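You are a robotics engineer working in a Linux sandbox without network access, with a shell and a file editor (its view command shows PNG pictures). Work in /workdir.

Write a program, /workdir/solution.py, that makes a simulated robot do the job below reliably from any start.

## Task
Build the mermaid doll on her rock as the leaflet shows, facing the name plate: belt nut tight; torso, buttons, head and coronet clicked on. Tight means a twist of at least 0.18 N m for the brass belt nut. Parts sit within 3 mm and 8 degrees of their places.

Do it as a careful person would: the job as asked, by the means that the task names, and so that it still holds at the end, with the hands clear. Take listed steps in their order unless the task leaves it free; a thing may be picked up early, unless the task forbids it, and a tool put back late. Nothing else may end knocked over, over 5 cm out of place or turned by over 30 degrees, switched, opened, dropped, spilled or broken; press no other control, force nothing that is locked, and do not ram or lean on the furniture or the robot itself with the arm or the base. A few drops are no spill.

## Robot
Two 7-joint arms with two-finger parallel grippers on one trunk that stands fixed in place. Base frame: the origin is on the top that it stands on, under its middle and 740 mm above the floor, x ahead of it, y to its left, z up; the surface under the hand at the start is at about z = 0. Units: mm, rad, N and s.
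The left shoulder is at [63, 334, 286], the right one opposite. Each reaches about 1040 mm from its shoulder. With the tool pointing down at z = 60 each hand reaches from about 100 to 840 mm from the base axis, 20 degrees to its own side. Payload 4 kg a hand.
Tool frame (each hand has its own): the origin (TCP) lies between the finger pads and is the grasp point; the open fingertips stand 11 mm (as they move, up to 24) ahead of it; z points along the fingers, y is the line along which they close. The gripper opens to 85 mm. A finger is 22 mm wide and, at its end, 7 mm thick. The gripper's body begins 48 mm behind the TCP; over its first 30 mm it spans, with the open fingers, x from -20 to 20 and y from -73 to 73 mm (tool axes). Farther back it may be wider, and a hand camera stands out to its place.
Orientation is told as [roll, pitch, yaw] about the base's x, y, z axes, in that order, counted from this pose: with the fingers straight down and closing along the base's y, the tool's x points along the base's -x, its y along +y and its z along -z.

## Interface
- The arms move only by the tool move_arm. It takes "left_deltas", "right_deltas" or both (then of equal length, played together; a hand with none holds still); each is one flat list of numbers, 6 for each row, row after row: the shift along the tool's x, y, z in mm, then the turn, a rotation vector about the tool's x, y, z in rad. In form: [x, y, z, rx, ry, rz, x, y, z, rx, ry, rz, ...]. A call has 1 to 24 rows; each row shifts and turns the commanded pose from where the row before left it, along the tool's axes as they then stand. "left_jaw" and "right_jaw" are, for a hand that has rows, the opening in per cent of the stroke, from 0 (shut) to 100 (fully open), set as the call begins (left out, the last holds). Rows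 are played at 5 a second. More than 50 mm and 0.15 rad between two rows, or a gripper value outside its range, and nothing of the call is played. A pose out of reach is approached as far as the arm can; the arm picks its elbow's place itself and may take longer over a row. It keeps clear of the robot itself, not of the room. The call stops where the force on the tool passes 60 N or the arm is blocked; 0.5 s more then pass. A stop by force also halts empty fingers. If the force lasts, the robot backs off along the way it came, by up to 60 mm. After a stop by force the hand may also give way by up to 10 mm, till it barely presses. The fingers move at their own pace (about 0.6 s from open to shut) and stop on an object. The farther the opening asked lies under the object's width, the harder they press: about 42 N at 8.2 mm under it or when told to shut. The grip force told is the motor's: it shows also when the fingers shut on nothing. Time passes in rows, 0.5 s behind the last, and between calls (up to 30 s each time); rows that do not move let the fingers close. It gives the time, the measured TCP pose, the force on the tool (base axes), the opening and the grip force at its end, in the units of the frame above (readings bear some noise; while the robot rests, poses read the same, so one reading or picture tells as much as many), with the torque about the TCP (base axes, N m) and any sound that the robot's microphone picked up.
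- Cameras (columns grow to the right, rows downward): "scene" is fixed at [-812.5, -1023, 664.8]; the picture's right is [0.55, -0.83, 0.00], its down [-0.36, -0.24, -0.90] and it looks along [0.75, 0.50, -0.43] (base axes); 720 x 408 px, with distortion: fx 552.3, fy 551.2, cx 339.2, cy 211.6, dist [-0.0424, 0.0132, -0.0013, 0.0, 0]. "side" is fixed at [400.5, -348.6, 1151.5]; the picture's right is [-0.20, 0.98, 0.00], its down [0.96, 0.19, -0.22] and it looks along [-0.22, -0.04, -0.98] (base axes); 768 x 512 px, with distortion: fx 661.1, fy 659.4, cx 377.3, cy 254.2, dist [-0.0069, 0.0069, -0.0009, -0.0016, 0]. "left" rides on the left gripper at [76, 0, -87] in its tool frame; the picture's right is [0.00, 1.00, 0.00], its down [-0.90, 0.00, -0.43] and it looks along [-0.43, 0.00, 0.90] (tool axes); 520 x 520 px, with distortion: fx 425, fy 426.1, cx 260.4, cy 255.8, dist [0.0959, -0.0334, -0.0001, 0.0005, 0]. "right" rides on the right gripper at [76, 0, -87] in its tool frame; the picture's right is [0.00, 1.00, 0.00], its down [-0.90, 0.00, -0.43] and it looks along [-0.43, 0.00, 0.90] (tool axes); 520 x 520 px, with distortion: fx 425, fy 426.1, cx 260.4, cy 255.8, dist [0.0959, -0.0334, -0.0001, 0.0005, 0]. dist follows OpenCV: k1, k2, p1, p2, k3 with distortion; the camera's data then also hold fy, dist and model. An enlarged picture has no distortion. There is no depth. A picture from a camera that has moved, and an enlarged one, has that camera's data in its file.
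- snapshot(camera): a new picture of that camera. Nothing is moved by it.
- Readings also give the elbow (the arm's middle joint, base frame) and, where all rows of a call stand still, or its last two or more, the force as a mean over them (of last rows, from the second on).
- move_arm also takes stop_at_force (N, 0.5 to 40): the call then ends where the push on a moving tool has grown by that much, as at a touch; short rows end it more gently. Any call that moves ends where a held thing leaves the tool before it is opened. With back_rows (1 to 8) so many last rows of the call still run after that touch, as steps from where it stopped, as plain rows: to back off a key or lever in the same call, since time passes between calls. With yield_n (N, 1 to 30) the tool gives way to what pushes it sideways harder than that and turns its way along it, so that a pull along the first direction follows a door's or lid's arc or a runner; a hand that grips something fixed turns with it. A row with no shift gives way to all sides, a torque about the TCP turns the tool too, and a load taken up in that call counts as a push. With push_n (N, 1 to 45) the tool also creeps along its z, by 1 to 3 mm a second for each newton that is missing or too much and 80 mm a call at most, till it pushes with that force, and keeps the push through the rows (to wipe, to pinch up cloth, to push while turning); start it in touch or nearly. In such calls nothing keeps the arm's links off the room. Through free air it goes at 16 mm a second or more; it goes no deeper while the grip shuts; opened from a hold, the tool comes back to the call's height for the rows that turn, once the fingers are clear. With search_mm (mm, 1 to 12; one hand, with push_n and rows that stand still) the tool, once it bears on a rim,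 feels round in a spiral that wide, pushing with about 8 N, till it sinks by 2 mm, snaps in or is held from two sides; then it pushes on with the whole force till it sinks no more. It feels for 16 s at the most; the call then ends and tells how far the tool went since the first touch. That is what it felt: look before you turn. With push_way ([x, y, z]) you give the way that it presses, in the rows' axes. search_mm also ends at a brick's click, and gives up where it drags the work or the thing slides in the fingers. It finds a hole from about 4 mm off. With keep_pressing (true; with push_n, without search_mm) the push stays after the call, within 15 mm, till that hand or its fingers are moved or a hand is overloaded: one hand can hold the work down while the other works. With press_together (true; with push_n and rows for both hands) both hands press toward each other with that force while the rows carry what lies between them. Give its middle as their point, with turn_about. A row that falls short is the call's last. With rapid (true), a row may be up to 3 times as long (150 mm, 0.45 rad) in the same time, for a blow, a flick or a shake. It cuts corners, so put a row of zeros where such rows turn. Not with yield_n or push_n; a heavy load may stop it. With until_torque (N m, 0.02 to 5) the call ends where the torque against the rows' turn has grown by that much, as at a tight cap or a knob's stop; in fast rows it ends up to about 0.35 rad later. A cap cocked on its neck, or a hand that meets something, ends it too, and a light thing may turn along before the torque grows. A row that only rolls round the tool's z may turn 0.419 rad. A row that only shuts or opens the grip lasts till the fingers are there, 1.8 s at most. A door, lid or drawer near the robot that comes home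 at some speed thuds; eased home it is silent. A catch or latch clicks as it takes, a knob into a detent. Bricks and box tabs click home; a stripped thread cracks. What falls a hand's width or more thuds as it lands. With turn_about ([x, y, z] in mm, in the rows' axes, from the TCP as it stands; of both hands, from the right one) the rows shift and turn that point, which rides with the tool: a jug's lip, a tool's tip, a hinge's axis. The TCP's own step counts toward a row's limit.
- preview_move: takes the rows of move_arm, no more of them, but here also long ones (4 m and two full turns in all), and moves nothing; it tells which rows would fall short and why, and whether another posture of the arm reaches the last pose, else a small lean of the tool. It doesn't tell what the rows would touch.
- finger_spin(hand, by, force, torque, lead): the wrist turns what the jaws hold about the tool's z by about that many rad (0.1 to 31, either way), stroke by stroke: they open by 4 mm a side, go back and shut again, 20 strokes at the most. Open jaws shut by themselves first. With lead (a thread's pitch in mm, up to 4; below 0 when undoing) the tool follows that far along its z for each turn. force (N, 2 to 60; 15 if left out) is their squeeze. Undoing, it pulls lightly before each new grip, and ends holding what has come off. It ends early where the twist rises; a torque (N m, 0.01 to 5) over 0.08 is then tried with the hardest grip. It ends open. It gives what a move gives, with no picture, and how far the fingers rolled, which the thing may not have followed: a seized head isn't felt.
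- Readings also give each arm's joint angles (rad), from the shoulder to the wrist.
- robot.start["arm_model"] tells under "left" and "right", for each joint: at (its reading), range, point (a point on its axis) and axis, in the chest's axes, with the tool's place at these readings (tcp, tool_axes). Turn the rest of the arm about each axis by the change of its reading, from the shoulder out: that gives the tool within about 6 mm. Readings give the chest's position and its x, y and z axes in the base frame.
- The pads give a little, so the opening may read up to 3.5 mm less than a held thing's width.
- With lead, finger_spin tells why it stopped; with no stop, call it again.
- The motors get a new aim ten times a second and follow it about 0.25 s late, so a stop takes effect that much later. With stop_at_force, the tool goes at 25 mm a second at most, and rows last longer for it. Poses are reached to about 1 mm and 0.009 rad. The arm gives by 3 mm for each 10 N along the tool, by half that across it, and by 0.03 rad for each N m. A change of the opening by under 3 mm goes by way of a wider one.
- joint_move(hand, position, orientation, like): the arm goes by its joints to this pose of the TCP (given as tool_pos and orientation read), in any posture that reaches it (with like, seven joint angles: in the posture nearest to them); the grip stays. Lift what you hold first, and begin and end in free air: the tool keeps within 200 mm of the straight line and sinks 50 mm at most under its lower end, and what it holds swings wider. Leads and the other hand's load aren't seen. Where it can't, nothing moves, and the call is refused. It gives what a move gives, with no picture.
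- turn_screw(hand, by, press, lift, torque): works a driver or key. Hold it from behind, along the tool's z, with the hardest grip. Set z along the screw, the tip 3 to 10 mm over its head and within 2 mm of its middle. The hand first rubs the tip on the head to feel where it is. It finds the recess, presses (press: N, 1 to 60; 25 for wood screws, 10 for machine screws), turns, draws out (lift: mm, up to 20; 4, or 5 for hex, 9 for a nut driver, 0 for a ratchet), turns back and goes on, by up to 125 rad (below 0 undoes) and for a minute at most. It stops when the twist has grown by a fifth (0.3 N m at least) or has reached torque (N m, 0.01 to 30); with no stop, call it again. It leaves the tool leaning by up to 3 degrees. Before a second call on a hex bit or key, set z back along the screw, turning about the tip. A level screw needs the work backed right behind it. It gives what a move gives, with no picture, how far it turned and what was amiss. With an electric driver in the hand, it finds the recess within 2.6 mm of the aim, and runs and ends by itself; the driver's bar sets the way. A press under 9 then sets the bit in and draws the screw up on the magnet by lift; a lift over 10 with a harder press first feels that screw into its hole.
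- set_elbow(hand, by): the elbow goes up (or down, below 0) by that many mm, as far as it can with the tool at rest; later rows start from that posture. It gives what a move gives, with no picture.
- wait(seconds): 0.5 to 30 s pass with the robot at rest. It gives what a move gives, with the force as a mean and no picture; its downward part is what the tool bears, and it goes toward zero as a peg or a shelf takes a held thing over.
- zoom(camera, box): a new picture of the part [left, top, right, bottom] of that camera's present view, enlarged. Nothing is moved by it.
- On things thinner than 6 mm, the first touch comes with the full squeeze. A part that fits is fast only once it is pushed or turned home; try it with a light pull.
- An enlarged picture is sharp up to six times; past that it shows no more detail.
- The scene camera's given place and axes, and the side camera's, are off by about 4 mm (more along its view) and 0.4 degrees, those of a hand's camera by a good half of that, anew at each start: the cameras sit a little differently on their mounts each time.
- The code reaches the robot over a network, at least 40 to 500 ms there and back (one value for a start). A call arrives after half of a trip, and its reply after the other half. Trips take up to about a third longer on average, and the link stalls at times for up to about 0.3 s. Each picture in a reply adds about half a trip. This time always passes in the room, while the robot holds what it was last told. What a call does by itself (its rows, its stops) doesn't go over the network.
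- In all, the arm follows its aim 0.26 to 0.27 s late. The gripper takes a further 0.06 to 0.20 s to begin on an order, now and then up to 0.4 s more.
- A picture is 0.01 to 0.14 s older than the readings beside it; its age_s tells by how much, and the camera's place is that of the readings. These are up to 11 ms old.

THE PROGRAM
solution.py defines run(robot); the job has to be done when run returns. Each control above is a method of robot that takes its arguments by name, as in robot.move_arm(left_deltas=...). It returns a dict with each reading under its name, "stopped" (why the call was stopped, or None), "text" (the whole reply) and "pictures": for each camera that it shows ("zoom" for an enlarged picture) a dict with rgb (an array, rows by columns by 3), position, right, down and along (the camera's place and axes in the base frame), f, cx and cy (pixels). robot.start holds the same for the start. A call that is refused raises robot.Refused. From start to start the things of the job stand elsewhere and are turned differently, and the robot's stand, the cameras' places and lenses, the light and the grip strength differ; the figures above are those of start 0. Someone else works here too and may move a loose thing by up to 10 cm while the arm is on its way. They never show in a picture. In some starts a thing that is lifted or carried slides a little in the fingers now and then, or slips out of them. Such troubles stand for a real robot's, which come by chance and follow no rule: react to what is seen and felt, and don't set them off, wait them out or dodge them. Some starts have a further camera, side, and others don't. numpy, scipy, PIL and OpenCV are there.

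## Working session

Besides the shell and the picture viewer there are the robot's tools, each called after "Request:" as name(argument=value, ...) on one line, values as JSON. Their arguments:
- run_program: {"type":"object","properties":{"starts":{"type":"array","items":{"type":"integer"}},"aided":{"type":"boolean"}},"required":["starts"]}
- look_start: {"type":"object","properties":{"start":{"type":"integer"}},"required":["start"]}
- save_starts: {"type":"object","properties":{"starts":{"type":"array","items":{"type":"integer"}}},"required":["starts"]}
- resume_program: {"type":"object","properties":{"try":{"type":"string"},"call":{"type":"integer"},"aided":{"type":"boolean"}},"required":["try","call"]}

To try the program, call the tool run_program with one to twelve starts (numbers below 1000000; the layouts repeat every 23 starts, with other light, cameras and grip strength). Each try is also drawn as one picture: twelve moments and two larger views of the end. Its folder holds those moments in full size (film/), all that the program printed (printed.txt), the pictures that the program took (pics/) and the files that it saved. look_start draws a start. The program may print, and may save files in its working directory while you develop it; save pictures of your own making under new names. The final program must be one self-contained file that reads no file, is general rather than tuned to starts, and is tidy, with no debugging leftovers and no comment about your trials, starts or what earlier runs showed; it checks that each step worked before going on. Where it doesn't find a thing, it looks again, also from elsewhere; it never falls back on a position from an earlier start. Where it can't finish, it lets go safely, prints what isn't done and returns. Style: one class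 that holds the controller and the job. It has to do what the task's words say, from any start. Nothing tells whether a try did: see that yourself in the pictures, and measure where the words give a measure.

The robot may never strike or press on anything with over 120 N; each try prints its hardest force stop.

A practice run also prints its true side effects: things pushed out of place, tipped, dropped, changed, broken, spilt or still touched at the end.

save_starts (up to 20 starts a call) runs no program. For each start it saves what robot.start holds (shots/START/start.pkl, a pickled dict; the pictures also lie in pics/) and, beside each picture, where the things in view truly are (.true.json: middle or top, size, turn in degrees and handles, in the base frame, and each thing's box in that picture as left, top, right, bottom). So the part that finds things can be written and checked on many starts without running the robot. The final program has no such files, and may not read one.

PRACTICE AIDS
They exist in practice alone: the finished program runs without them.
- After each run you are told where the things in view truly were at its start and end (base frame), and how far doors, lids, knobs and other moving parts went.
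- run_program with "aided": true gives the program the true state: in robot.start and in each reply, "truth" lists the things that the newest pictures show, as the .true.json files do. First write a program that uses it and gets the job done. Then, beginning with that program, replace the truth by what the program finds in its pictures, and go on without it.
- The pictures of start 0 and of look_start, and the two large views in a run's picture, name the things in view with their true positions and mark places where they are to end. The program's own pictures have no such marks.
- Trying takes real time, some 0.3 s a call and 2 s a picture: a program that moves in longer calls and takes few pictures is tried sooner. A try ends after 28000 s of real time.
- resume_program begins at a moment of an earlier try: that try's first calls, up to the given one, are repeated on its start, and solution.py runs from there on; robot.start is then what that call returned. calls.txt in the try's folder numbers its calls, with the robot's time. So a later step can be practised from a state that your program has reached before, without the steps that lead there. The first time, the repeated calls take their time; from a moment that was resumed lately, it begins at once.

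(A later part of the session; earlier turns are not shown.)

```bash
cd /workdir; ls; wc -l src/*.py tools/*.py
```

```text
__pycache__
build.py
dev.py
grid.py
lib.py
mer.py
pics
runs
shots
solution.py
src
start0
tools
    18 src/00_head.py
     9 src/01_robot.py
    10 src/02_colours.py
    62 src/03_shapes.py
    46 src/04_parts.py
    29 src/05_class.py
   112 src/10_geometry.py
   199 src/20_fit.py
    95 src/25_look.py
    91 src/30_room.py
   147 src/40_moves.py
   118 src/50_plan.py
   147 src/60_find.py
   277 src/70_job.py
    19 tools/carve.py
    73 tools/devrun.py
    65 tools/exp.py
    50 tools/layouts.py
    29 tools/model0.py
    29 tools/offline.py
    48 tools/refine.py
    35 tools/tri.py
  1708 total
```

```bash
cd /workdir; cat src/00_head.py src/01_robot.py src/02_colours.py src/03_shapes.py src/04_parts.py src/05_class.py
```

```text
"""Builds the mermaid doll on her rock.

Lengths are in mm and angles in degrees, except where the robot's own calls want radians. Every thing has a frame
with its origin at the foot of its hole or rod, z up and -y toward the name plate. Poses are 4 x 4 arrays.
"""
import itertools
from collections import namedtuple

import cv2
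import numpy as np
from scipy.spatial import ConvexHull, cKDTree
from scipy.spatial.transform import Rotation

_LEVEL = (np.arange(240) + 0.5) / 120 - 1
_TURN = np.arange(240) * np.pi * (3 - 5 ** 0.5)
BALL = 1.01 * np.c_[np.sqrt(1 - _LEVEL ** 2) * np.cos(_TURN), np.sqrt(1 - _LEVEL ** 2) * np.sin(_TURN), _LEVEL]
UP = np.array([0.0, 0.0, 1.0])

HANDS = ("left", "right")
SHOULDER = {"left": np.array([60.0, 330.0, 286.0]), "right": np.array([60.0, -330.0, 286.0])}
UPPER_ARM, FOREARM, WRIST = 420.8, 314.3, 309.5
POINTING_DOWN = np.diag([-1.0, 1.0, -1.0, 1.0])
STROKE = 85.0
# The hand camera in the tool's frame, and its lens.
CAMERA = np.array([[0, -0.9028, -0.4301, 75.7], [1, 0, 0, 0], [0, -0.4301, 0.9028, -86.7], [0, 0, 0, 1]])
PICTURE = 520

# Hue (degrees) and strength against the table's colour, and the spreads across and along the hue.
COLOURS = {
    "red": (32, 0.41, 0.04, 0.08), "weed": (141, 0.30, 0.04, 0.07), "orange": (53, 0.33, 0.03, 0.06),
    "brass": (70, 0.31, 0.03, 0.07), "teal": (-143, 0.30, 0.05, 0.06), "purple": (-70, 0.24, 0.045, 0.055),
    "yellow": (77, 0.32, 0.03, 0.06), "white": (-106, 0.0, 0.02, 0.03), "pink": (-27, 0.14, 0.05, 0.035),
    "green": (146, 0.21, 0.035, 0.045), "blue": (-108, 0.34, 0.045, 0.07), "button": (46, 0.37, 0.03, 0.06),
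    "wood": (60, 0.14, 0.02, 0.03), "silver": (-104, 0.02, 0.025, 0.04), "skin": (-108, 0.095, 0.025, 0.03),
    "yarn": (37, 0.60, 0.05, 0.11), "stone": (-110, 0.04, 0.03, 0.04), "dark": (-110, 0.05, 0.08, 0.1),
}

# Convex pieces by colour. A lathe is x, y, depth to width, and pairs of radius and height; a tube is a row of
# x, y, z and radius. A piece whose colour is not listed above takes room and hides others, but isn't looked for.
_ARM = [("skin", "lathe", 0, 0, 1, [7.2, 0, 8.2, 2, 8.2, 8.1, 7, 10.1]),
        ("skin", "tube", [-11.8, 0, 2.7, 5.4, -15.7, 0.6, -13, 5.5, -17.7, -0.5, -28.7, 4.9, -17.3, -8.3, -36.6, 4.5,
                          -16.1, -19.4, -43, 3.6]),
        ("skin", "egg", -15, -27.4, -46.5, 3.1, 7.6, 5.4, 0),
        ("fingers", "prism", -57, -45, [-16, -30, -13, -30, -12, -43, -16, -43])]
SHAPES = {
    "rock": [("brass", "lathe", 0, 0, 1, [2.9, 28, 2.9, 151.7, 2, 153.7]),
             ("brass", "lathe", 0, 0, 1, [2, 153.5, 2, 174.8, 1.3, 176.5]),
             ("brass", "mirror", "lathe", 70, -30, 1, [1.9, 28, 1.9, 36.8, 1.3, 38]),
             ("brass", "mirror", "lathe", 72, 22, 1, [1.9, 28, 1.9, 36.8, 1.3, 38]),
             ("plate", "box", -25, 25, -87, -82, 7, 19), ("base", "lathe", 0, 0, 0.765, [111, 0, 112, 15, 101, 28])],
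    "boulder": [("stone", "lathe", 0, 0, 0.76, [108, 0, 109, 15, 101, 28])],
    "tray": [("wood", "box", -108.4, 98, -127.5, 118, 0, 8),
             ("post", "box", -39, -30, 85, 94, 8, 76), ("post", "box", 20, 29, 85, 94, 8, 76),
             ("post", "lathe", 62.7, 0, 1, [5.5, 8, 5.5, 73]), ("post", "lathe", 62.7, 0, 1, [2.3, 73, 2.3, 85]),
             ("post", "lathe", -34.6, 89.5, 1, [3, 76, 3, 88]), ("post", "lathe", 24.4, 89.5, 1, [3, 76, 3, 88])],
    "urchin": [("white", "lathe", 0, 0, 1, [9.8, 0, 14.4, 3.2, 15, 9.3, 13.1, 14.9, 9.3, 18.1, 4, 19])],
    "starfish": [("orange", "lathe", 0, 0, 1, [8.7, 0, 9.5, 4.8, 8.6, 9.8, 5.8, 14]),
                 ("orange", "round", 5, "tube", [8.5, 0, 6.1, 5.4, 18.5, 0, 3, 2.5])],
    "seaweed": [("weed", "lathe", 0, 0, 1, [10.4, 0, 10.4, 8.8, 7.1, 13.9]),
                ("weed", "tube", [2.2, 1.1, 14.2, 1.8, 7.5, 2.4, 30.7, 3.4, 5.8, 1.3, 41.3, 3.6, 4.7, 1.6, 51.9, 2.9,
                                  8.5, 2.5, 67.2, 1.6]),
                ("weed", "tube", [-1, 2, 13.9, 2.6, -6.7, 4.9, 27.8, 3.9, -3.4, 3.4, 42.8, 3.1, -6.5, 5.9, 55.4, 1.5]),
                ("weed", "tube", [-1.1, -1.8, 14.1, 1.8, -1.3, -6.6, 26.5, 4, -3, -5.5, 37.1, 2.5, -2, -8.5, 46.5, 1.5])],
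    "coral": [("red", "lathe", 0, 0, 1, [10.4, 0, 10.4, 8.8, 7.2, 13.8]),
              ("red", "tube", [0, 0, 14.6, 4.6, 1.4, 0, 29.5, 3.8, 0, 0, 43.9, 3.2, -2, 0, 57, 2.9]),
              ("red", "tube", [1.2, 0, 25.7, 2.9, 8.5, 0, 32, 2.5, 10.9, 0, 42.1, 2.2]),
              ("red", "tube", [0.6, 0.6, 42, 2.7, 4.7, 7.1, 48.9, 2.6, 5.9, 9.1, 59.1, 2.2]),
              ("red", "tube", [-1.2, 1.5, 30.9, 2.5, -4.3, 7.3, 37.1, 2.5, -5.5, 9.4, 47.1, 2.2]),
              ("red", "tube", [-0.7, -1.4, 36.9, 3, -4.3, -7.5, 41.9, 2.3, -5.3, -9.5, 52.1, 2.2])],
    "fin": [("pink", "lathe", 0, 0, 1, [10.9, 0, 12.9, 2.7, 12.8, 8.9, 10.3, 12]),
            ("pink", "egg", 0, -16.6, 5.8, 10.4, 11, 5.8, 0),
            ("pink", "mirror", "egg", 20.8, -41.6, 5.3, 30.3, 15.1, 5.1, -60)],
    "purple": [("purple", "lathe", 0, 0, 1, [11.1, 0, 14.9, 9.5, 16.4, 20.8, 13.7, 24])],
    "blue": [("blue", "lathe", 0, 0, 1, [14.2, 0, 19, 9.7, 20.9, 20.6, 18.5, 24])],
    "teal": [("teal", "lathe", 0, 0, 1, [18.9, 0, 23.2, 10, 24.8, 20.5, 22.3, 24])],
    "green": [("green", "lathe", 0, 0, 1, [23.1, 0, 26.2, 9.9, 26.8, 20.6, 24.3, 24])],
    "frill": [("yellow", "lathe", 0, 0, 1, [27.8, 0, 27.4, 4, 25.2, 10])],
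    "nut": [("brass", "lathe", 0, 0, 1, [13, 0, 14.1, 0.9, 14, 10, 12.6, 12])],
    "torso": [("skin", "lathe", 0, 0, 0.8, [13.7, 0, 15, 8.3, 17.4, 30.9, 18.1, 41.2, 17.8, 49.6, 8.8, 54.6]),
              ("skin", "lathe", 0, 0, 1, [7.5, 54, 7.2, 63]),
              ("skin", "mirror", "box", 15, 32.3, -5.7, 5.7, 37.2, 42),
              ("brass", "mirror", "box", 25.7, 30.3, -2.3, 2.3, 42, 58.9),
              ("wood", "lathe", 0, 0, 1, [3.8, 62, 3.8, 76.7, 3.2, 78.6]),
              ("purple", "mirror", "egg", 9.4, -12.8, 34.7, 7.2, 2.3, 5.3, 17.7)],
    "right arm": _ARM,
    "left arm": [(colour, "flip", *entry) for colour, *entry in _ARM],
    "button": [("button", "lathe", 0, 0, 1, [7.6, 0, 7.9, 0.7, 8, 7.4, 6.4, 8.9, 3, 10.3])],
    "necklace": [("silver", "lathe", 0, 0, 1, [9.8, 0, 11, 1.2, 11.4, 5.9, 10.4, 7]),
                 ("white", "round", 12, "tube", [11.3, 0, 3.7, 2.5])],
    "head": [("skin", "lathe", 0, 0, 1, [10, 0, 15.3, 5.8, 19.5, 15.4, 20.3, 26.3, 19.3, 34.9, 15.3, 42.3, 5, 45]),
             ("skin", "egg", 0, -19.6, 20.2, 1.9, 2.1, 2.7, 0),
             ("brass", "lathe", 0, 0, 1, [2.3, 44, 2.3, 58.8, 1.6, 60.4])],
    "wig": [("yarn", "lathe", 0, 0, 1, [22.7, -8.7, 19.3, -2.5, 15.3, 0.9, 4, 2]),
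            ("yarn", "mirror", "arc", -5, 45, 2, [15.3, 0, 23, -8.1, 28, -20, 26.9, -37.2, 23, -37.5, 21, -14]),
            ("yarn", "arc", 45, 135, 4, [16.5, 0, 23.2, -8.3, 28.1, -21.4, 27.5, -53.4, 23, -54.6, 21, -14])],
    "coronet": [("chrome", "lathe", 0, 0, 1, [9, 0, 9.5, 12]), ("silver", "lathe", 0, 0, 1, [10.2, 11.8, 9.3, 13.1]),
                ("white", "round", 8, "tube", [8.5, 0, 13.8, 1.7])],
}


# A grip: the point between the pads in the part's frame, the part's width there, and the turns of the line along
# which the fingers may close (0 is the part's y).
Grip = namedtuple("Grip", "place width closings")
ANY_WAY = tuple(range(0, 360, 15))
ALONG_X, ALONG_Y = (90, 270), (0, 180)
NEAR_X = tuple(turn for turn in ANY_WAY if 45 <= turn % 180 <= 135)
# A part, in the leaflet's order. host and place: where it ends; peg: how far it slides on; period: the turn that
# leaves it looking the same (0: round); tilt: how far the hand may lean while fitting it; fixing: what holds it.
Part = namedtuple("Part", "shape host place peg period tilt fixing grips")
PARTS = {
    "urchin": Part("urchin", "rock", (70, -30, 28), 10, 0, 24, None, [Grip((0, 0, 8), 30, ANY_WAY)]),
    "starfish": Part("starfish", "rock", (-70, -30, 28), 10, 72, 12, None, [Grip((5, 0, 3), 40, ALONG_Y)]),
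    "seaweed": Part("seaweed", "rock", (72, 22, 28), 10, 360, 24, None, [Grip((0, 0, 6), 21, ANY_WAY)]),
    "coral": Part("coral", "rock", (-72, 22, 28), 10, 360, 24, None, [Grip((0, 0, 6), 21, ANY_WAY)]),
    "fin": Part("fin", "rock", (0, 0, 28), 149, 360, 24, None,
                [Grip((0, 0, 6), 26, NEAR_X), Grip((0, -20.6, 5), 67, ALONG_Y)]),
    "purple tail section": Part("purple", "rock", (0, 0, 40), 137, 0, 39, None, [Grip((0, 0, 19), 33, ANY_WAY)]),
    "blue tail section": Part("blue", "rock", (0, 0, 64), 113, 0, 39, None, [Grip((0, 0, 19), 42, ANY_WAY)]),
    "teal tail section": Part("teal", "rock", (0, 0, 88), 89, 0, 39, None, [Grip((0, 0, 19), 50, ANY_WAY)]),
    "green tail section": Part("green", "rock", (0, 0, 112), 65, 0, 39, None, [Grip((0, 0, 19), 54, ANY_WAY)]),
    "frill": Part("frill", "rock", (0, 0, 136), 41, 0, 12, None, [Grip((0, 0, 5), 56, ANY_WAY)]),
    "nut": Part("nut", "rock", (0, 0, 146), 31, 0, 0, "thread", [Grip((0, 0, 6), 28, ANY_WAY)]),
    "torso": Part("torso", "rock", (0, 0, 158), 19, 360, 12, "click", [Grip((0, 0, 42), 29, ALONG_Y)]),
    "right arm": Part("right arm", "torso", (-28, 0, 42), 17, 360, 24, None, [Grip((-3, 0, 5), 16, ALONG_Y)]),
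    "left arm": Part("left arm", "torso", (28, 0, 42), 17, 360, 24, None, [Grip((3, 0, 5), 16, ALONG_Y)]),
    "right button": Part("button", "torso", (-28, 0, 52), 7, 0, 12, "click", [Grip((0, 0, 5), 16, ANY_WAY)]),
    "left button": Part("button", "torso", (28, 0, 52), 7, 0, 12, "click", [Grip((0, 0, 5), 16, ANY_WAY)]),
    "necklace": Part("necklace", "torso", (0, 0, 55), 24, 0, 12, None, [Grip((0, 0, 3), 27, ANY_WAY)]),
    "head": Part("head", "torso", (0, 0, 63), 16, 360, 12, "click", [Grip((0, 0, 25), 41, NEAR_X)]),
    "wig": Part("wig", "head", (0, 0, 45), 16, 360, 24, None, [Grip((0, 0, -19), 56, ALONG_X)]),
    "coronet": Part("coronet", "head", (0, 0, 47), 14, 0, 12, "click", [Grip((0, 0, 7), 19, ANY_WAY)]),
}
# Where the parts that come on the tray lie in its frame.
ON_TRAY = {
    "torso": (-66.5, 0, 8), "head": (0, 0, 8), "wig": (62.7, 0, 75), "right arm": (-34.6, 89.5, 76),
    "left arm": (24.4, 89.5, 76), "right button": (-82, -84.6, 8), "left button": (-42.8, -84.6, 8),
    "necklace": (10.2, -84.6, 8), "coronet": (62.7, -84.6, 8),
}
TILTS = (0, -12, 12, -24, 24, -30, 34, -38, 39)
SEEN = 0.33  # the least score of a fit that counts as seeing a thing
NUT_TORQUE = 0.25
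# Where round its aim a part is tried that bears on the tip of its peg.
PECKS = [radius * np.array([np.cos(turn), np.sin(turn), 0]) for radius, count in ((0, 1), (1.4, 6), (2.6, 8))
         for turn in np.arange(count) * 2 * np.pi / count]

Match = namedtuple("Match", "pose score mount")
Choice = namedtuple("Choice", "cost hand grip width")
Load = namedtuple("Load", "name pose width")


class Setback(Exception):
    """A step did not go as planned."""


class MermaidBuilder:
    """The controller of both arms and the job."""

    def __init__(self, robot):
        self.robot = robot
        self.readings = dict(robot.start)
        self.shapes = {name: self.shape(entries) for name, entries in SHAPES.items()}
        self.shapes.update({name: self.shapes[part.shape] for name, part in PARTS.items()})
        self.clouds = {name: self.cloud(pieces) for name, pieces in self.shapes.items()}
        self.poses = {}  # the things that are not in a hand
        self.load = dict.fromkeys(HANDS)  # a hand's part and its pose in the tool's frame
        self.missing = {}  # where things were last seen
        self.taken = set()  # the parts that have been in a hand
        self.fitted = []
        self.room = None  # where the rock first stood, in front of the leaflet
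        self.aim = {hand: self.tool(hand) for hand in HANDS}
        self.hand = "left"  # the hand at work; the other one keeps out of its way
        self.mount = {hand: np.eye(4) for hand in HANDS}
        self.white = {}
        self.barred = []  # tool poses that an arm failed to reach
```

```bash
cd /workdir; cat src/10_geometry.py src/20_fit.py src/25_look.py
```

```text
    # ------------------------------------------------------------------ geometry

    @staticmethod
    def frame(x=0.0, y=0.0, z=0.0, yaw=0.0, pitch=0.0, roll=0.0):
        """A 4 x 4 pose from a place (mm) and turns (degrees)."""
        (ca, cb, cc), (sa, sb, sc) = (of(np.radians([yaw, pitch, roll])) for of in (np.cos, np.sin))
        return np.array([[ca * cb, ca * sb * sc - sa * cc, ca * sb * cc + sa * sc, x],
                         [sa * cb, sa * sb * sc + ca * cc, sa * sb * cc - ca * sc, y],
                         [-sb, cb * sc, cb * cc, z], [0, 0, 0, 1]])

    @staticmethod
    def twist(step):
        """A 4 x 4 pose from a shift and a rotation vector."""
        pose = np.eye(4)
        pose[:3, :3] = Rotation.from_rotvec(step[3:]).as_matrix()
        pose[:3, 3] = step[:3]
        return pose

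    @staticmethod
    def untwist(pose):
        return np.r_[pose[:3, 3], Rotation.from_matrix(pose[:3, :3]).as_rotvec()]

    @staticmethod
    def carry(pose, points):
        return np.asarray(points, float) @ pose[:3, :3].T + pose[:3, 3]

    @staticmethod
    def shifted(pose, by):
        pose = pose.copy()
        pose[:3, 3] += by
        return pose

    @staticmethod
    def yaw_of(pose):
        return float(np.degrees(np.arctan2(pose[1, 0] - pose[0, 1], pose[0, 0] + pose[1, 1])))

    @staticmethod
    def lean_of(pose):
        return float(np.degrees(np.arccos(np.clip(pose[2, 2], -1, 1))))

    @staticmethod
    def wrap(angle, period=360.0):
        return (angle + period / 2) % period - period / 2

    @classmethod
    def solid(cls, kind, *size):
        """The corner points of the convex pieces that one entry of a shape stands for."""
        if kind == "lathe":
            x, y, depth, profile = size
            radius, height = np.reshape(profile, (-1, 2)).T
            turn = np.linspace(0, 2 * np.pi, 40 if radius.max() > 6 else 16, endpoint=False)
            return [np.stack([x + np.outer(radius, np.cos(turn)), y + depth * np.outer(radius, np.sin(turn)),
                              np.outer(height, turn * 0 + 1)], -1).reshape(-1, 3)]
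        if kind == "arc":
            first, last, count, profile = size
            radius, height = np.reshape(profile, (-1, 2)).T
            turns = np.radians(np.linspace(first, last, count + 1))
            return [np.stack([np.outer(radius, np.cos(turn)), np.outer(radius, np.sin(turn)),
                              np.outer(height, turn * 0 + 1)], -1).reshape(-1, 3)
                    for turn in np.linspace(turns[:-1], turns[1:], 4).T]
        if kind == "box":
            return [np.array(list(itertools.product(size[0:2], size[2:4], size[4:6])), float)]
        if kind == "prism":
            rim = np.reshape(size[2], (-1, 2))
            return [np.vstack([np.c_[rim, np.full(len(rim), z)] for z in size[:2]])]
        if kind == "egg":
            return [cls.carry(cls.frame(*size[:3], size[6]), BALL * size[3:6])]
        if kind == "tube":
            balls = [node[:3] + BALL[::3] * node[3] for node in np.reshape(size[0], (-1, 4))]
            return [np.vstack(pair) for pair in zip(balls, balls[1:])] or balls
        if kind == "round":
            count = size[0]
            return [cls.carry(cls.frame(yaw=360 * k / count), piece)
                    for k in range(count) for piece in cls.solid(*size[1:])]
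        sides = {"mirror": (1, -1), "flip": (-1,)}[kind]
        return [piece * [side, 1, 1] for side in sides for piece in cls.solid(*size)]

    @classmethod
    def shape(cls, entries):
        """Convex pieces with their colours, bounding planes and bounding spheres."""
        pieces = []
        for colour, *entry in entries:
            for points in cls.solid(*entry):
                middle = (points.min(0) + points.max(0)) / 2
                pieces.append(dict(colour=colour, points=points, middle=middle,
                                   radius=np.linalg.norm(points - middle, axis=1).max(),
                                   planes=np.unique(ConvexHull(points).equations.round(4), axis=0)))
        return pieces

    @staticmethod
    def cloud(pieces):
        """Points about 3 mm apart on a shape's surface, and sparser on broad pieces."""
        found = []
        for piece in pieces:
            points = piece["points"]
            pitch = 3.0 if np.median(np.ptp(points, axis=0)) < 80 else 8.0
            corners = points[ConvexHull(points).simplices]
            count = int(np.ceil(np.linalg.norm(corners - np.roll(corners, 1, 1), axis=-1).max() / pitch))
            shares = np.array([(a, b, count - a - b) for a in range(count + 1) for b in range(count + 1 - a)]) / count
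            dense = np.vstack([points, np.einsum("sk,tkd->tsd", shares, corners).reshape(-1, 3)])
            found.append(dense[np.unique(np.round(dense / pitch), axis=0, return_index=True)[1]])
        return np.vstack(found)


    def merged(self, origin, poses):
        """One shape, in the frame of origin, from things at these poses."""
        pieces = []
        for name, pose in poses.items():
            local = np.linalg.inv(origin) @ pose
            pieces += [dict(piece, points=self.carry(local, piece["points"]), middle=self.carry(local, piece["middle"]),
                            planes=piece["planes"] @ np.linalg.inv(local)) for piece in self.shapes[name]]
        return pieces
    # ------------------------------------------------------------------ fitting shapes to pictures

    def project(self, view, points):
        seen = self.carry(view["inverse"], points)
        return seen[..., :2] / np.maximum(seen[..., 2:], 1.0) * view["f"] + view["centre"]

    @staticmethod
    def rays(view, pixels):
        """Directions in the base frame, scaled so that their factor is the depth."""
        flat = (np.asarray(pixels, float) - view["centre"]) / view["f"]
        return np.concatenate([flat, np.ones_like(flat[..., :1])], -1) @ view["pose"][:3, :3].T

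    def on_level(self, view, pixels, height):
        rays, eye = self.rays(view, pixels), view["pose"][:3, 3]
        return eye + rays * (height - eye[2]) / np.minimum(rays[..., 2:], -1e-3)

    def first_hits(self, view, pixels, things):
        """For each pixel the depth, the thing's number and the colour of what it shows."""
        rays = self.rays(view, pixels)
        depth = np.full(len(rays), np.inf)
        number = np.full(len(rays), -1)
        colour = np.full(len(rays), "", dtype="U12")
        square = (rays ** 2).sum(1)
        for k, (pieces, pose) in enumerate(things):
            eye = (view["pose"][:3, 3] - pose[:3, 3]) @ pose[:3, :3]
            ways = rays @ pose[:3, :3]
            for piece in pieces:
                to = piece["middle"] - eye
                near = np.flatnonzero(to @ to - (ways @ to) ** 2 / square < piece["radius"] ** 2)
                if not len(near):
                    continue
                planes = piece["planes"]
                slope = ways[near] @ planes[:, :3].T
                cut = -(planes[:, :3] @ eye + planes[:, 3]) / np.where(np.abs(slope) < 1e-9, 1e-9, slope)
                enter = np.where(slope < 0, cut, 0).max(1)
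                hit = (enter < np.where(slope < 0, np.inf, cut).min(1)) & (enter < depth[near])
                depth[near[hit]], number[near[hit]], colour[near[hit]] = enter[hit], k, piece["colour"]
        return depth, number, colour

    def outline(self, view, pieces, pose, others=()):
        """Visible outline points of a shape: places on it, pixels, outward normals and colours."""
        scale = view["f"] / max(self.carry(view["inverse"] @ pose, pieces[0]["middle"])[2], 30)
        step = max(2.0, 0.7 * scale)
        found = []
        for k, piece in enumerate(pieces):
            if piece["colour"] not in COLOURS:
                continue
            pixels = self.project(view, self.carry(pose, piece["points"]))
            first = cv2.convexHull(pixels.astype(np.float32), returnPoints=False).ravel()
            second = np.roll(first, -1)
            edge = pixels[second] - pixels[first]
            length = np.linalg.norm(edge, axis=1) + 1e-9
            ends = np.cumsum(length)
            along = np.arange(step / 2, min(ends[-1], 4000), step)
            i = np.searchsorted(ends, along)
            share = (1 - (ends[i] - along) / length[i])[:, None]
            found.append((piece["points"][first[i]] * (1 - share) + piece["points"][second[i]] * share,
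                          edge[i, ::-1] * [1, -1] / length[i, None], np.full(len(i), piece["colour"], dtype="U12"),
                          np.c_[np.full(len(i), k), first[i], second[i], share]))
        points, normals, colours, source = (np.concatenate(column) for column in zip(*found))
        placed = self.carry(pose, points)
        pixels, depth = self.project(view, placed), self.carry(view["inverse"], placed)[:, 2]
        keep = ((pixels > 4) & (pixels < np.array(view["rgb"].shape[1::-1]) - 5)).all(1) & (depth > 20)
        things = [(pieces, pose), *others, *view["hand"]]
        for offset in (0.3, 0.9, -0.3):
            i = np.flatnonzero(keep)
            hit, number, colour = self.first_hits(view, pixels[i] + normals[i] * offset * max(scale, 2.5), things)
            if offset > 0:
                keep[i] = (number < 0) | ((colour != colours[i]) & (hit > depth[i] - 0.5))
            else:
                keep[i] = (number < 0) | ((number == 0) & (colour == colours[i]))
        return dict(points=points[keep], pixels=pixels[keep], normals=normals[keep], colours=colours[keep],
                    source=source[keep], scale=scale)

    @staticmethod
    def chroma(rgb):
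        """Two shade-free colour coordinates; the table is at their origin."""
        red, green, blue = np.moveaxis(rgb, -1, 0)
        return np.stack([red - green, (red + green - 2 * blue) / 3 ** 0.5], -1) / (rgb.sum(-1) + 0.06)[..., None]

    @staticmethod
    def mismatch(chroma, colour):
        """How far colours lie from a named one, in units of its spread."""
        hue, strength, across, along = COLOURS[colour]
        cos, sin = np.cos(np.radians(hue)), np.sin(np.radians(hue))
        return np.hypot((chroma[..., 0] * cos + chroma[..., 1] * sin - strength) / along,
                        (chroma[..., 1] * cos - chroma[..., 0] * sin) / across)

    def edges(self, view, line, reach):
        """Edges across an outline within a reach (mm): their offsets (pixels) and weights."""
        pitch = max(0.5, reach * line["scale"] / 18)
        blur = round(max(0.7, min(0.6 * pitch, 3.0)) * 2) / 2
        if blur not in view["blurred"]:
            view["blurred"][blur] = cv2.GaussianBlur(view["rgb"], (0, 0), blur)
        side = int(np.ceil(max(2.5, 0.3 * line["scale"]) / pitch))
        offsets = np.arange(-18 - side, 19 + side) * pitch
        grid = (line["pixels"][:, None] + line["normals"][:, None] * offsets[:, None]).astype(np.float32)
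        rgb = cv2.remap(view["blurred"][blur], grid[..., 0], grid[..., 1], cv2.INTER_LINEAR,
                        borderMode=cv2.BORDER_REPLICATE)
        slope = np.linalg.norm(np.gradient(rgb, axis=1), axis=-1)
        left, middle, right = (slope[:, side + k:side + k + 37] for k in (-1, 0, 1))
        where = offsets[side:-side] + pitch * np.clip(
            0.5 * (right - left) / np.maximum(2 * middle - left - right, 1e-9), -0.5, 0.5)
        inner, outer = rgb[:, :37], rgb[:, 2 * side:]
        contrast = np.linalg.norm(inner - outer, axis=-1) / (np.linalg.norm(inner + outer, axis=-1) / 2 + 0.15)
        weight = ((middle >= left) & (middle > right)) * contrast ** 2 / (contrast ** 2 + 0.1 ** 2)
        chroma = self.chroma(rgb)
        for colour in set(line["colours"]):
            rows = line["colours"] == colour
            off = self.mismatch(chroma[rows], colour)
            gain = 1 / (1 + np.exp(np.clip(2.5 - 2.0 * (off[:, 2 * side:] - off[:, :37]), -20, 20)))
            weight[rows] *= (0.15 + 0.85 * gain) / (1 + (off[:, :37] / 3) ** 4)
        return where, weight

    def fit(self, views, pieces, pose, spread, reach=3.0, others=(), axes=None, camera=(0,) * 6):
        """Move a shape until its outline lies on the edges in the views.

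        spread is how far (mm, degrees) it may shift and turn along the axes, which are its own unless given;
        camera is the same for the camera on its mount. The score is the share of the outline that found an edge."""
        axes = pose if axes is None else axes
        body = np.linalg.inv(axes) @ pose
        spread = np.maximum(np.r_[spread, camera] * np.tile(np.repeat([1, np.pi / 180], 3), 2), 1e-6)
        prior, state, score = np.diag(spread ** -2.0), np.zeros(12), 0.0
        for span in (reach, reach / 2, reach / 4 + 0.3, 0.8, 0.8)[0 if reach > 1.6 else 1:]:
            here, mount = axes @ self.twist(state[:6]), self.twist(state[6:])
            rows, offsets, weights, noise = [], [], [], []
            for view in views:
                view = dict(view, pose=view["pose"] @ mount, inverse=np.linalg.inv(view["pose"] @ mount))
                line = self.outline(view, pieces, here @ body, others)
                if len(line["points"]) < 4:
                    continue
                where, weight = self.edges(view, line, span)
                local = self.carry(body, line["points"])
                seen = self.carry(view["inverse"] @ here, local)
                drift = np.c_[line["normals"], -(line["normals"] * seen[:, :2]).sum(1) / seen[:, 2]]
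                drift *= view["f"] / seen[:, 2:] / line["scale"]
                pull = drift @ (view["inverse"] @ here)[:3, :3]
                rows.append(np.c_[drift @ (view["inverse"] @ axes)[:3, :3], np.cross(local, pull),
                                  -drift, np.cross(drift, seen)])
                offsets.append(where / line["scale"])
                weights.append(weight)
                noise.append(np.full(len(where), np.hypot(0.2, 0.5 / line["scale"])))
            if not rows:
                return Match(pose, 0.0, np.eye(4))
            rows, offsets, weights, noise = (np.concatenate(a) for a in (rows, offsets, weights, noise))
            step = np.zeros(12)
            for width in np.array([0.6, 0.5, 0.4, 0.3, 0.25, 0.2]) * span:
                sigma = np.maximum(width, noise)
                belief = weights * np.exp(-0.5 * ((offsets - (rows @ step)[:, None]) / sigma[:, None]) ** 2)
                total = belief.sum(1)
                trust = total / (total + 0.25) / sigma ** 2 / 6
                aim = (belief * offsets).sum(1) / (total + 1e-9)
                step = np.linalg.solve((rows.T * trust) @ rows + prior, rows.T @ (trust * aim) - prior @ state)
            state += step
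            miss = (offsets - (rows @ step)[:, None]) / (1.5 * noise[:, None])
            score = float((weights * np.exp(-0.5 * miss ** 2)).max(1).sum() / (len(rows) + 5))
        return Match(axes @ self.twist(state[:6]) @ body, score, self.twist(state[6:]))

    def matches(self, view, pieces, guesses, span, count=1, others=()):
        """Slide a shape's outline, drawn at each guess, up to span mm over a picture: the best poses and scores."""
        colour = next(piece["colour"] for piece in pieces if piece["colour"] in COLOURS)
        corners = np.vstack([piece["points"] for piece in pieces])
        middle = (corners.min(0) + corners.max(0)) / 2
        scale = view["f"] / max(self.carry(view["inverse"] @ guesses[0], middle)[2], 30)
        shrink = min(1.0, 44 / (scale * np.ptp(corners, axis=0).max()))
        small = cv2.GaussianBlur(cv2.resize(view["rgb"], None, fx=shrink, fy=shrink, interpolation=cv2.INTER_AREA),
                                 (0, 0), 0.8)
        down, right = np.gradient(np.log(small + 0.12), axis=(0, 1))
        total = (right ** 2 + down ** 2).sum(-1) + 0.04 ** 2
        maps = [(right ** 2 - down ** 2).sum(-1) / total, 2 * (right * down).sum(-1) / total,
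                1 / (1 + (self.mismatch(self.chroma(small), colour) / 2.5) ** 4)]
        found = []
        for guess in guesses:
            line = self.outline(view, pieces, guess, others)
            own = line["colours"] == colour
            if own.sum() < 8:
                continue
            anchor = self.carry(guess, line["points"][own].mean(0))
            centre = (self.project(view, anchor) + 0.5) * shrink - 0.5
            rim, (nx, ny) = (line["pixels"][own] + 0.5) * shrink - 0.5 - centre, line["normals"][own].T
            half = int(np.abs(rim).max()) + 4
            sums = []
            for picture, weight, inset in zip(maps, (nx ** 2 - ny ** 2, 2 * nx * ny, 1.0), (0, 0, 1.5)):
                kernel = np.zeros((2 * half + 1, 2 * half + 1), np.float32)
                u, v = np.round(rim - inset * np.c_[nx, ny] + half).astype(int).T
                np.add.at(kernel, (v, u), weight / len(rim))
                sums.append(cv2.filter2D(picture.astype(np.float32), -1, kernel, borderType=cv2.BORDER_CONSTANT))
            score = (sums[0] + sums[1]) * sums[2]
            v, u = np.nonzero((score == cv2.dilate(score, np.ones((7, 7)))) & (score > 0.08))
            near = np.flatnonzero(np.hypot(u - centre[0], v - centre[1]) < span * scale * shrink + 1)
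            for k in near[np.argsort(-score[v[near], u[near]])[:count]]:
                place = self.on_level(view, (np.array([u[k], v[k]]) + 0.5) / shrink - 0.5, anchor[2])
                found.append(Match(self.shifted(guess, place - anchor), float(score[v[k], u[k]]), None))
        best = []
        for match in sorted(found, key=lambda match: -match.score):
            moved = [np.linalg.norm(self.carry(match.pose - other.pose, corners[::7]), axis=1).mean() for other in best]
            if len(best) < count and min(moved, default=np.inf) > 4 / (scale * shrink):
                best.append(match)
        return best
    # ------------------------------------------------------------------ pictures

    def table_colour(self, rgb):
        """The commonest colour of a picture that shows mostly table."""
        pixels = cv2.resize(rgb, None, fx=0.25, fy=0.25, interpolation=cv2.INTER_AREA).reshape(-1, 3).astype(float)
        pixels = pixels[pixels.sum(1) > 0.6 * np.percentile(pixels.sum(1), 70)]
        chroma = self.chroma(pixels)
        middle = np.median(chroma, axis=0)
        for radius in (0.04, 0.025, 0.015, 0.015):
            distance = np.linalg.norm(chroma - middle, axis=1)
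            near = distance <= max(radius, np.percentile(distance, 10))
            middle = chroma[near].mean(0)
        return np.median(pixels[near], axis=0)

    def make_view(self, hand, picture):
        """A hand's picture without distortion and with the table's colour as grey, its camera and the fingers in it."""
        rgb, centre = picture["rgb"], np.array([picture["cx"], picture["cy"]])
        if "dist" in picture:
            given = np.array([[picture["f"], 0, centre[0]], [0, picture["fy"], centre[1]], [0, 0, 1]])
            plain = np.array([[picture["f"], 0, centre[0]], [0, picture["f"], centre[1]], [0, 0, 1]])
            grid = cv2.initUndistortRectifyMap(given, np.array(picture["dist"], float), None, plain,
                                               rgb.shape[1::-1], cv2.CV_32FC1)
            rgb = cv2.remap(rgb, *grid, cv2.INTER_CUBIC, borderMode=cv2.BORDER_REPLICATE)
        if hand not in self.white:
            self.white[hand] = self.table_colour(rgb)
        axes = Rotation.from_matrix(np.c_[picture["right"], picture["down"], picture["along"]])
        pose = self.twist(np.r_[picture["position"], axes.as_rotvec()])
        tool = pose @ np.linalg.inv(CAMERA)
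        fingers = self.shape([("hand", "box", *box * [1, 1, side, side, 1, 1])
                              for box in self.hand_boxes(self.opening(hand))[:4] for side in (1, -1)])
        pose = pose @ self.mount[hand]
        return dict(rgb=(rgb / self.white[hand]).astype(np.float32), f=picture["f"], centre=centre, pose=pose,
                    inverse=np.linalg.inv(pose), tool=tool, side=hand, hand=[(fingers, tool)], blurred={})

    def snapshot(self, hand):
        return self.make_view(hand, self.call("snapshot", camera=hand)["pictures"][hand])

    def close_up(self, hand, points, margin):
        """An enlarged picture of these points with a margin (mm) round them."""
        lens = self.robot.start["pictures"][hand]
        seen = self.carry(np.linalg.inv(self.tool(hand) @ CAMERA @ self.mount[hand]), points)
        depth = np.maximum(seen[:, 2:], 60)
        flat = seen[:, :2] / depth
        flat *= 1 + lens["dist"][0] * np.minimum((flat ** 2).sum(1, keepdims=True), 0.5)
        pixels, rim = flat * lens["f"] + [lens["cx"], lens["cy"]], margin * lens["f"] / depth
        low, high = np.clip([(pixels - rim).min(0), (pixels + rim).max(0)], 0, PICTURE)
        half = np.clip((high - low).max() / 2, PICTURE / 12, PICTURE / 2 - 1)
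        middle = np.clip((low + high) / 2, half + 0.5, PICTURE - half - 0.5)
        box = np.r_[middle - half, middle + half].tolist()
        return self.make_view(hand, self.call("zoom", camera=hand, box=box)["pictures"]["zoom"])

    def viewpoints(self, hand, point, distance, tilts):
        """Free poses of a hand that show a point from this distance: what each costs, its tilt and the pose."""
        points, found = self.obstacles(), []
        for tilt, heading in itertools.product(tilts, range(0, 360, 20)):
            pose = self.frame(yaw=heading, pitch=-tilt) @ POINTING_DOWN
            pose = self.shifted(pose, point - self.carry(pose @ CAMERA, [0, -0.08 * distance, distance]))
            if self.gap(hand, pose, STROKE, points) > 20:
                found.append((self.strain(hand, pose), tilt, pose))
        return found

    def go_and_see(self, hand, point, distance, tilts=(0, -25, 15)):
        """Bring a hand to the handiest pose that shows a point."""
        now = self.aim[hand]
        found = [(cost + 0.2 * abs(tilt - tilts[0]) + 3 * np.linalg.norm(self.untwist(np.linalg.inv(now) @ pose)[3:]),
                  k, pose) for k, (cost, tilt, pose) in enumerate(self.viewpoints(hand, point, distance, tilts))]
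        if not found:
            raise Setback("the %s hand has no view of that place" % hand)
        self.use(hand)
        self.travel(hand, min(found)[2], None if self.load[hand] else STROKE)

    def company(self, view, *without):
        """The shapes and poses of the known things in a view."""
        poses, load, found = dict(self.poses), self.load[view["side"]], []
        if load:
            poses[load.name] = view["tool"] @ load.pose
        for name, pose in poses.items():
            pixels = self.project(view, self.carry(pose, self.clouds[name]))
            if name not in without and (pixels.max(0) > -20).all() and (pixels.min(0) < PICTURE + 20).all():
                found.append((self.shapes[name], pose))
        return found

    def middle(self, name, pose):
        return self.carry(pose, (self.clouds[name].min(0) + self.clouds[name].max(0)) / 2)

    def turned(self, pose, turn):
        """A pose turned about the vertical through its origin."""
        return self.shifted(self.frame(yaw=turn) @ self.shifted(pose, -pose[:3, 3]), pose[:3, 3])

    def upright(self, pose):
        return self.frame(*pose[:3, 3], self.yaw_of(pose))

    @staticmethod
    def best(matches):
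        return max(matches, key=lambda match: match.score)
```

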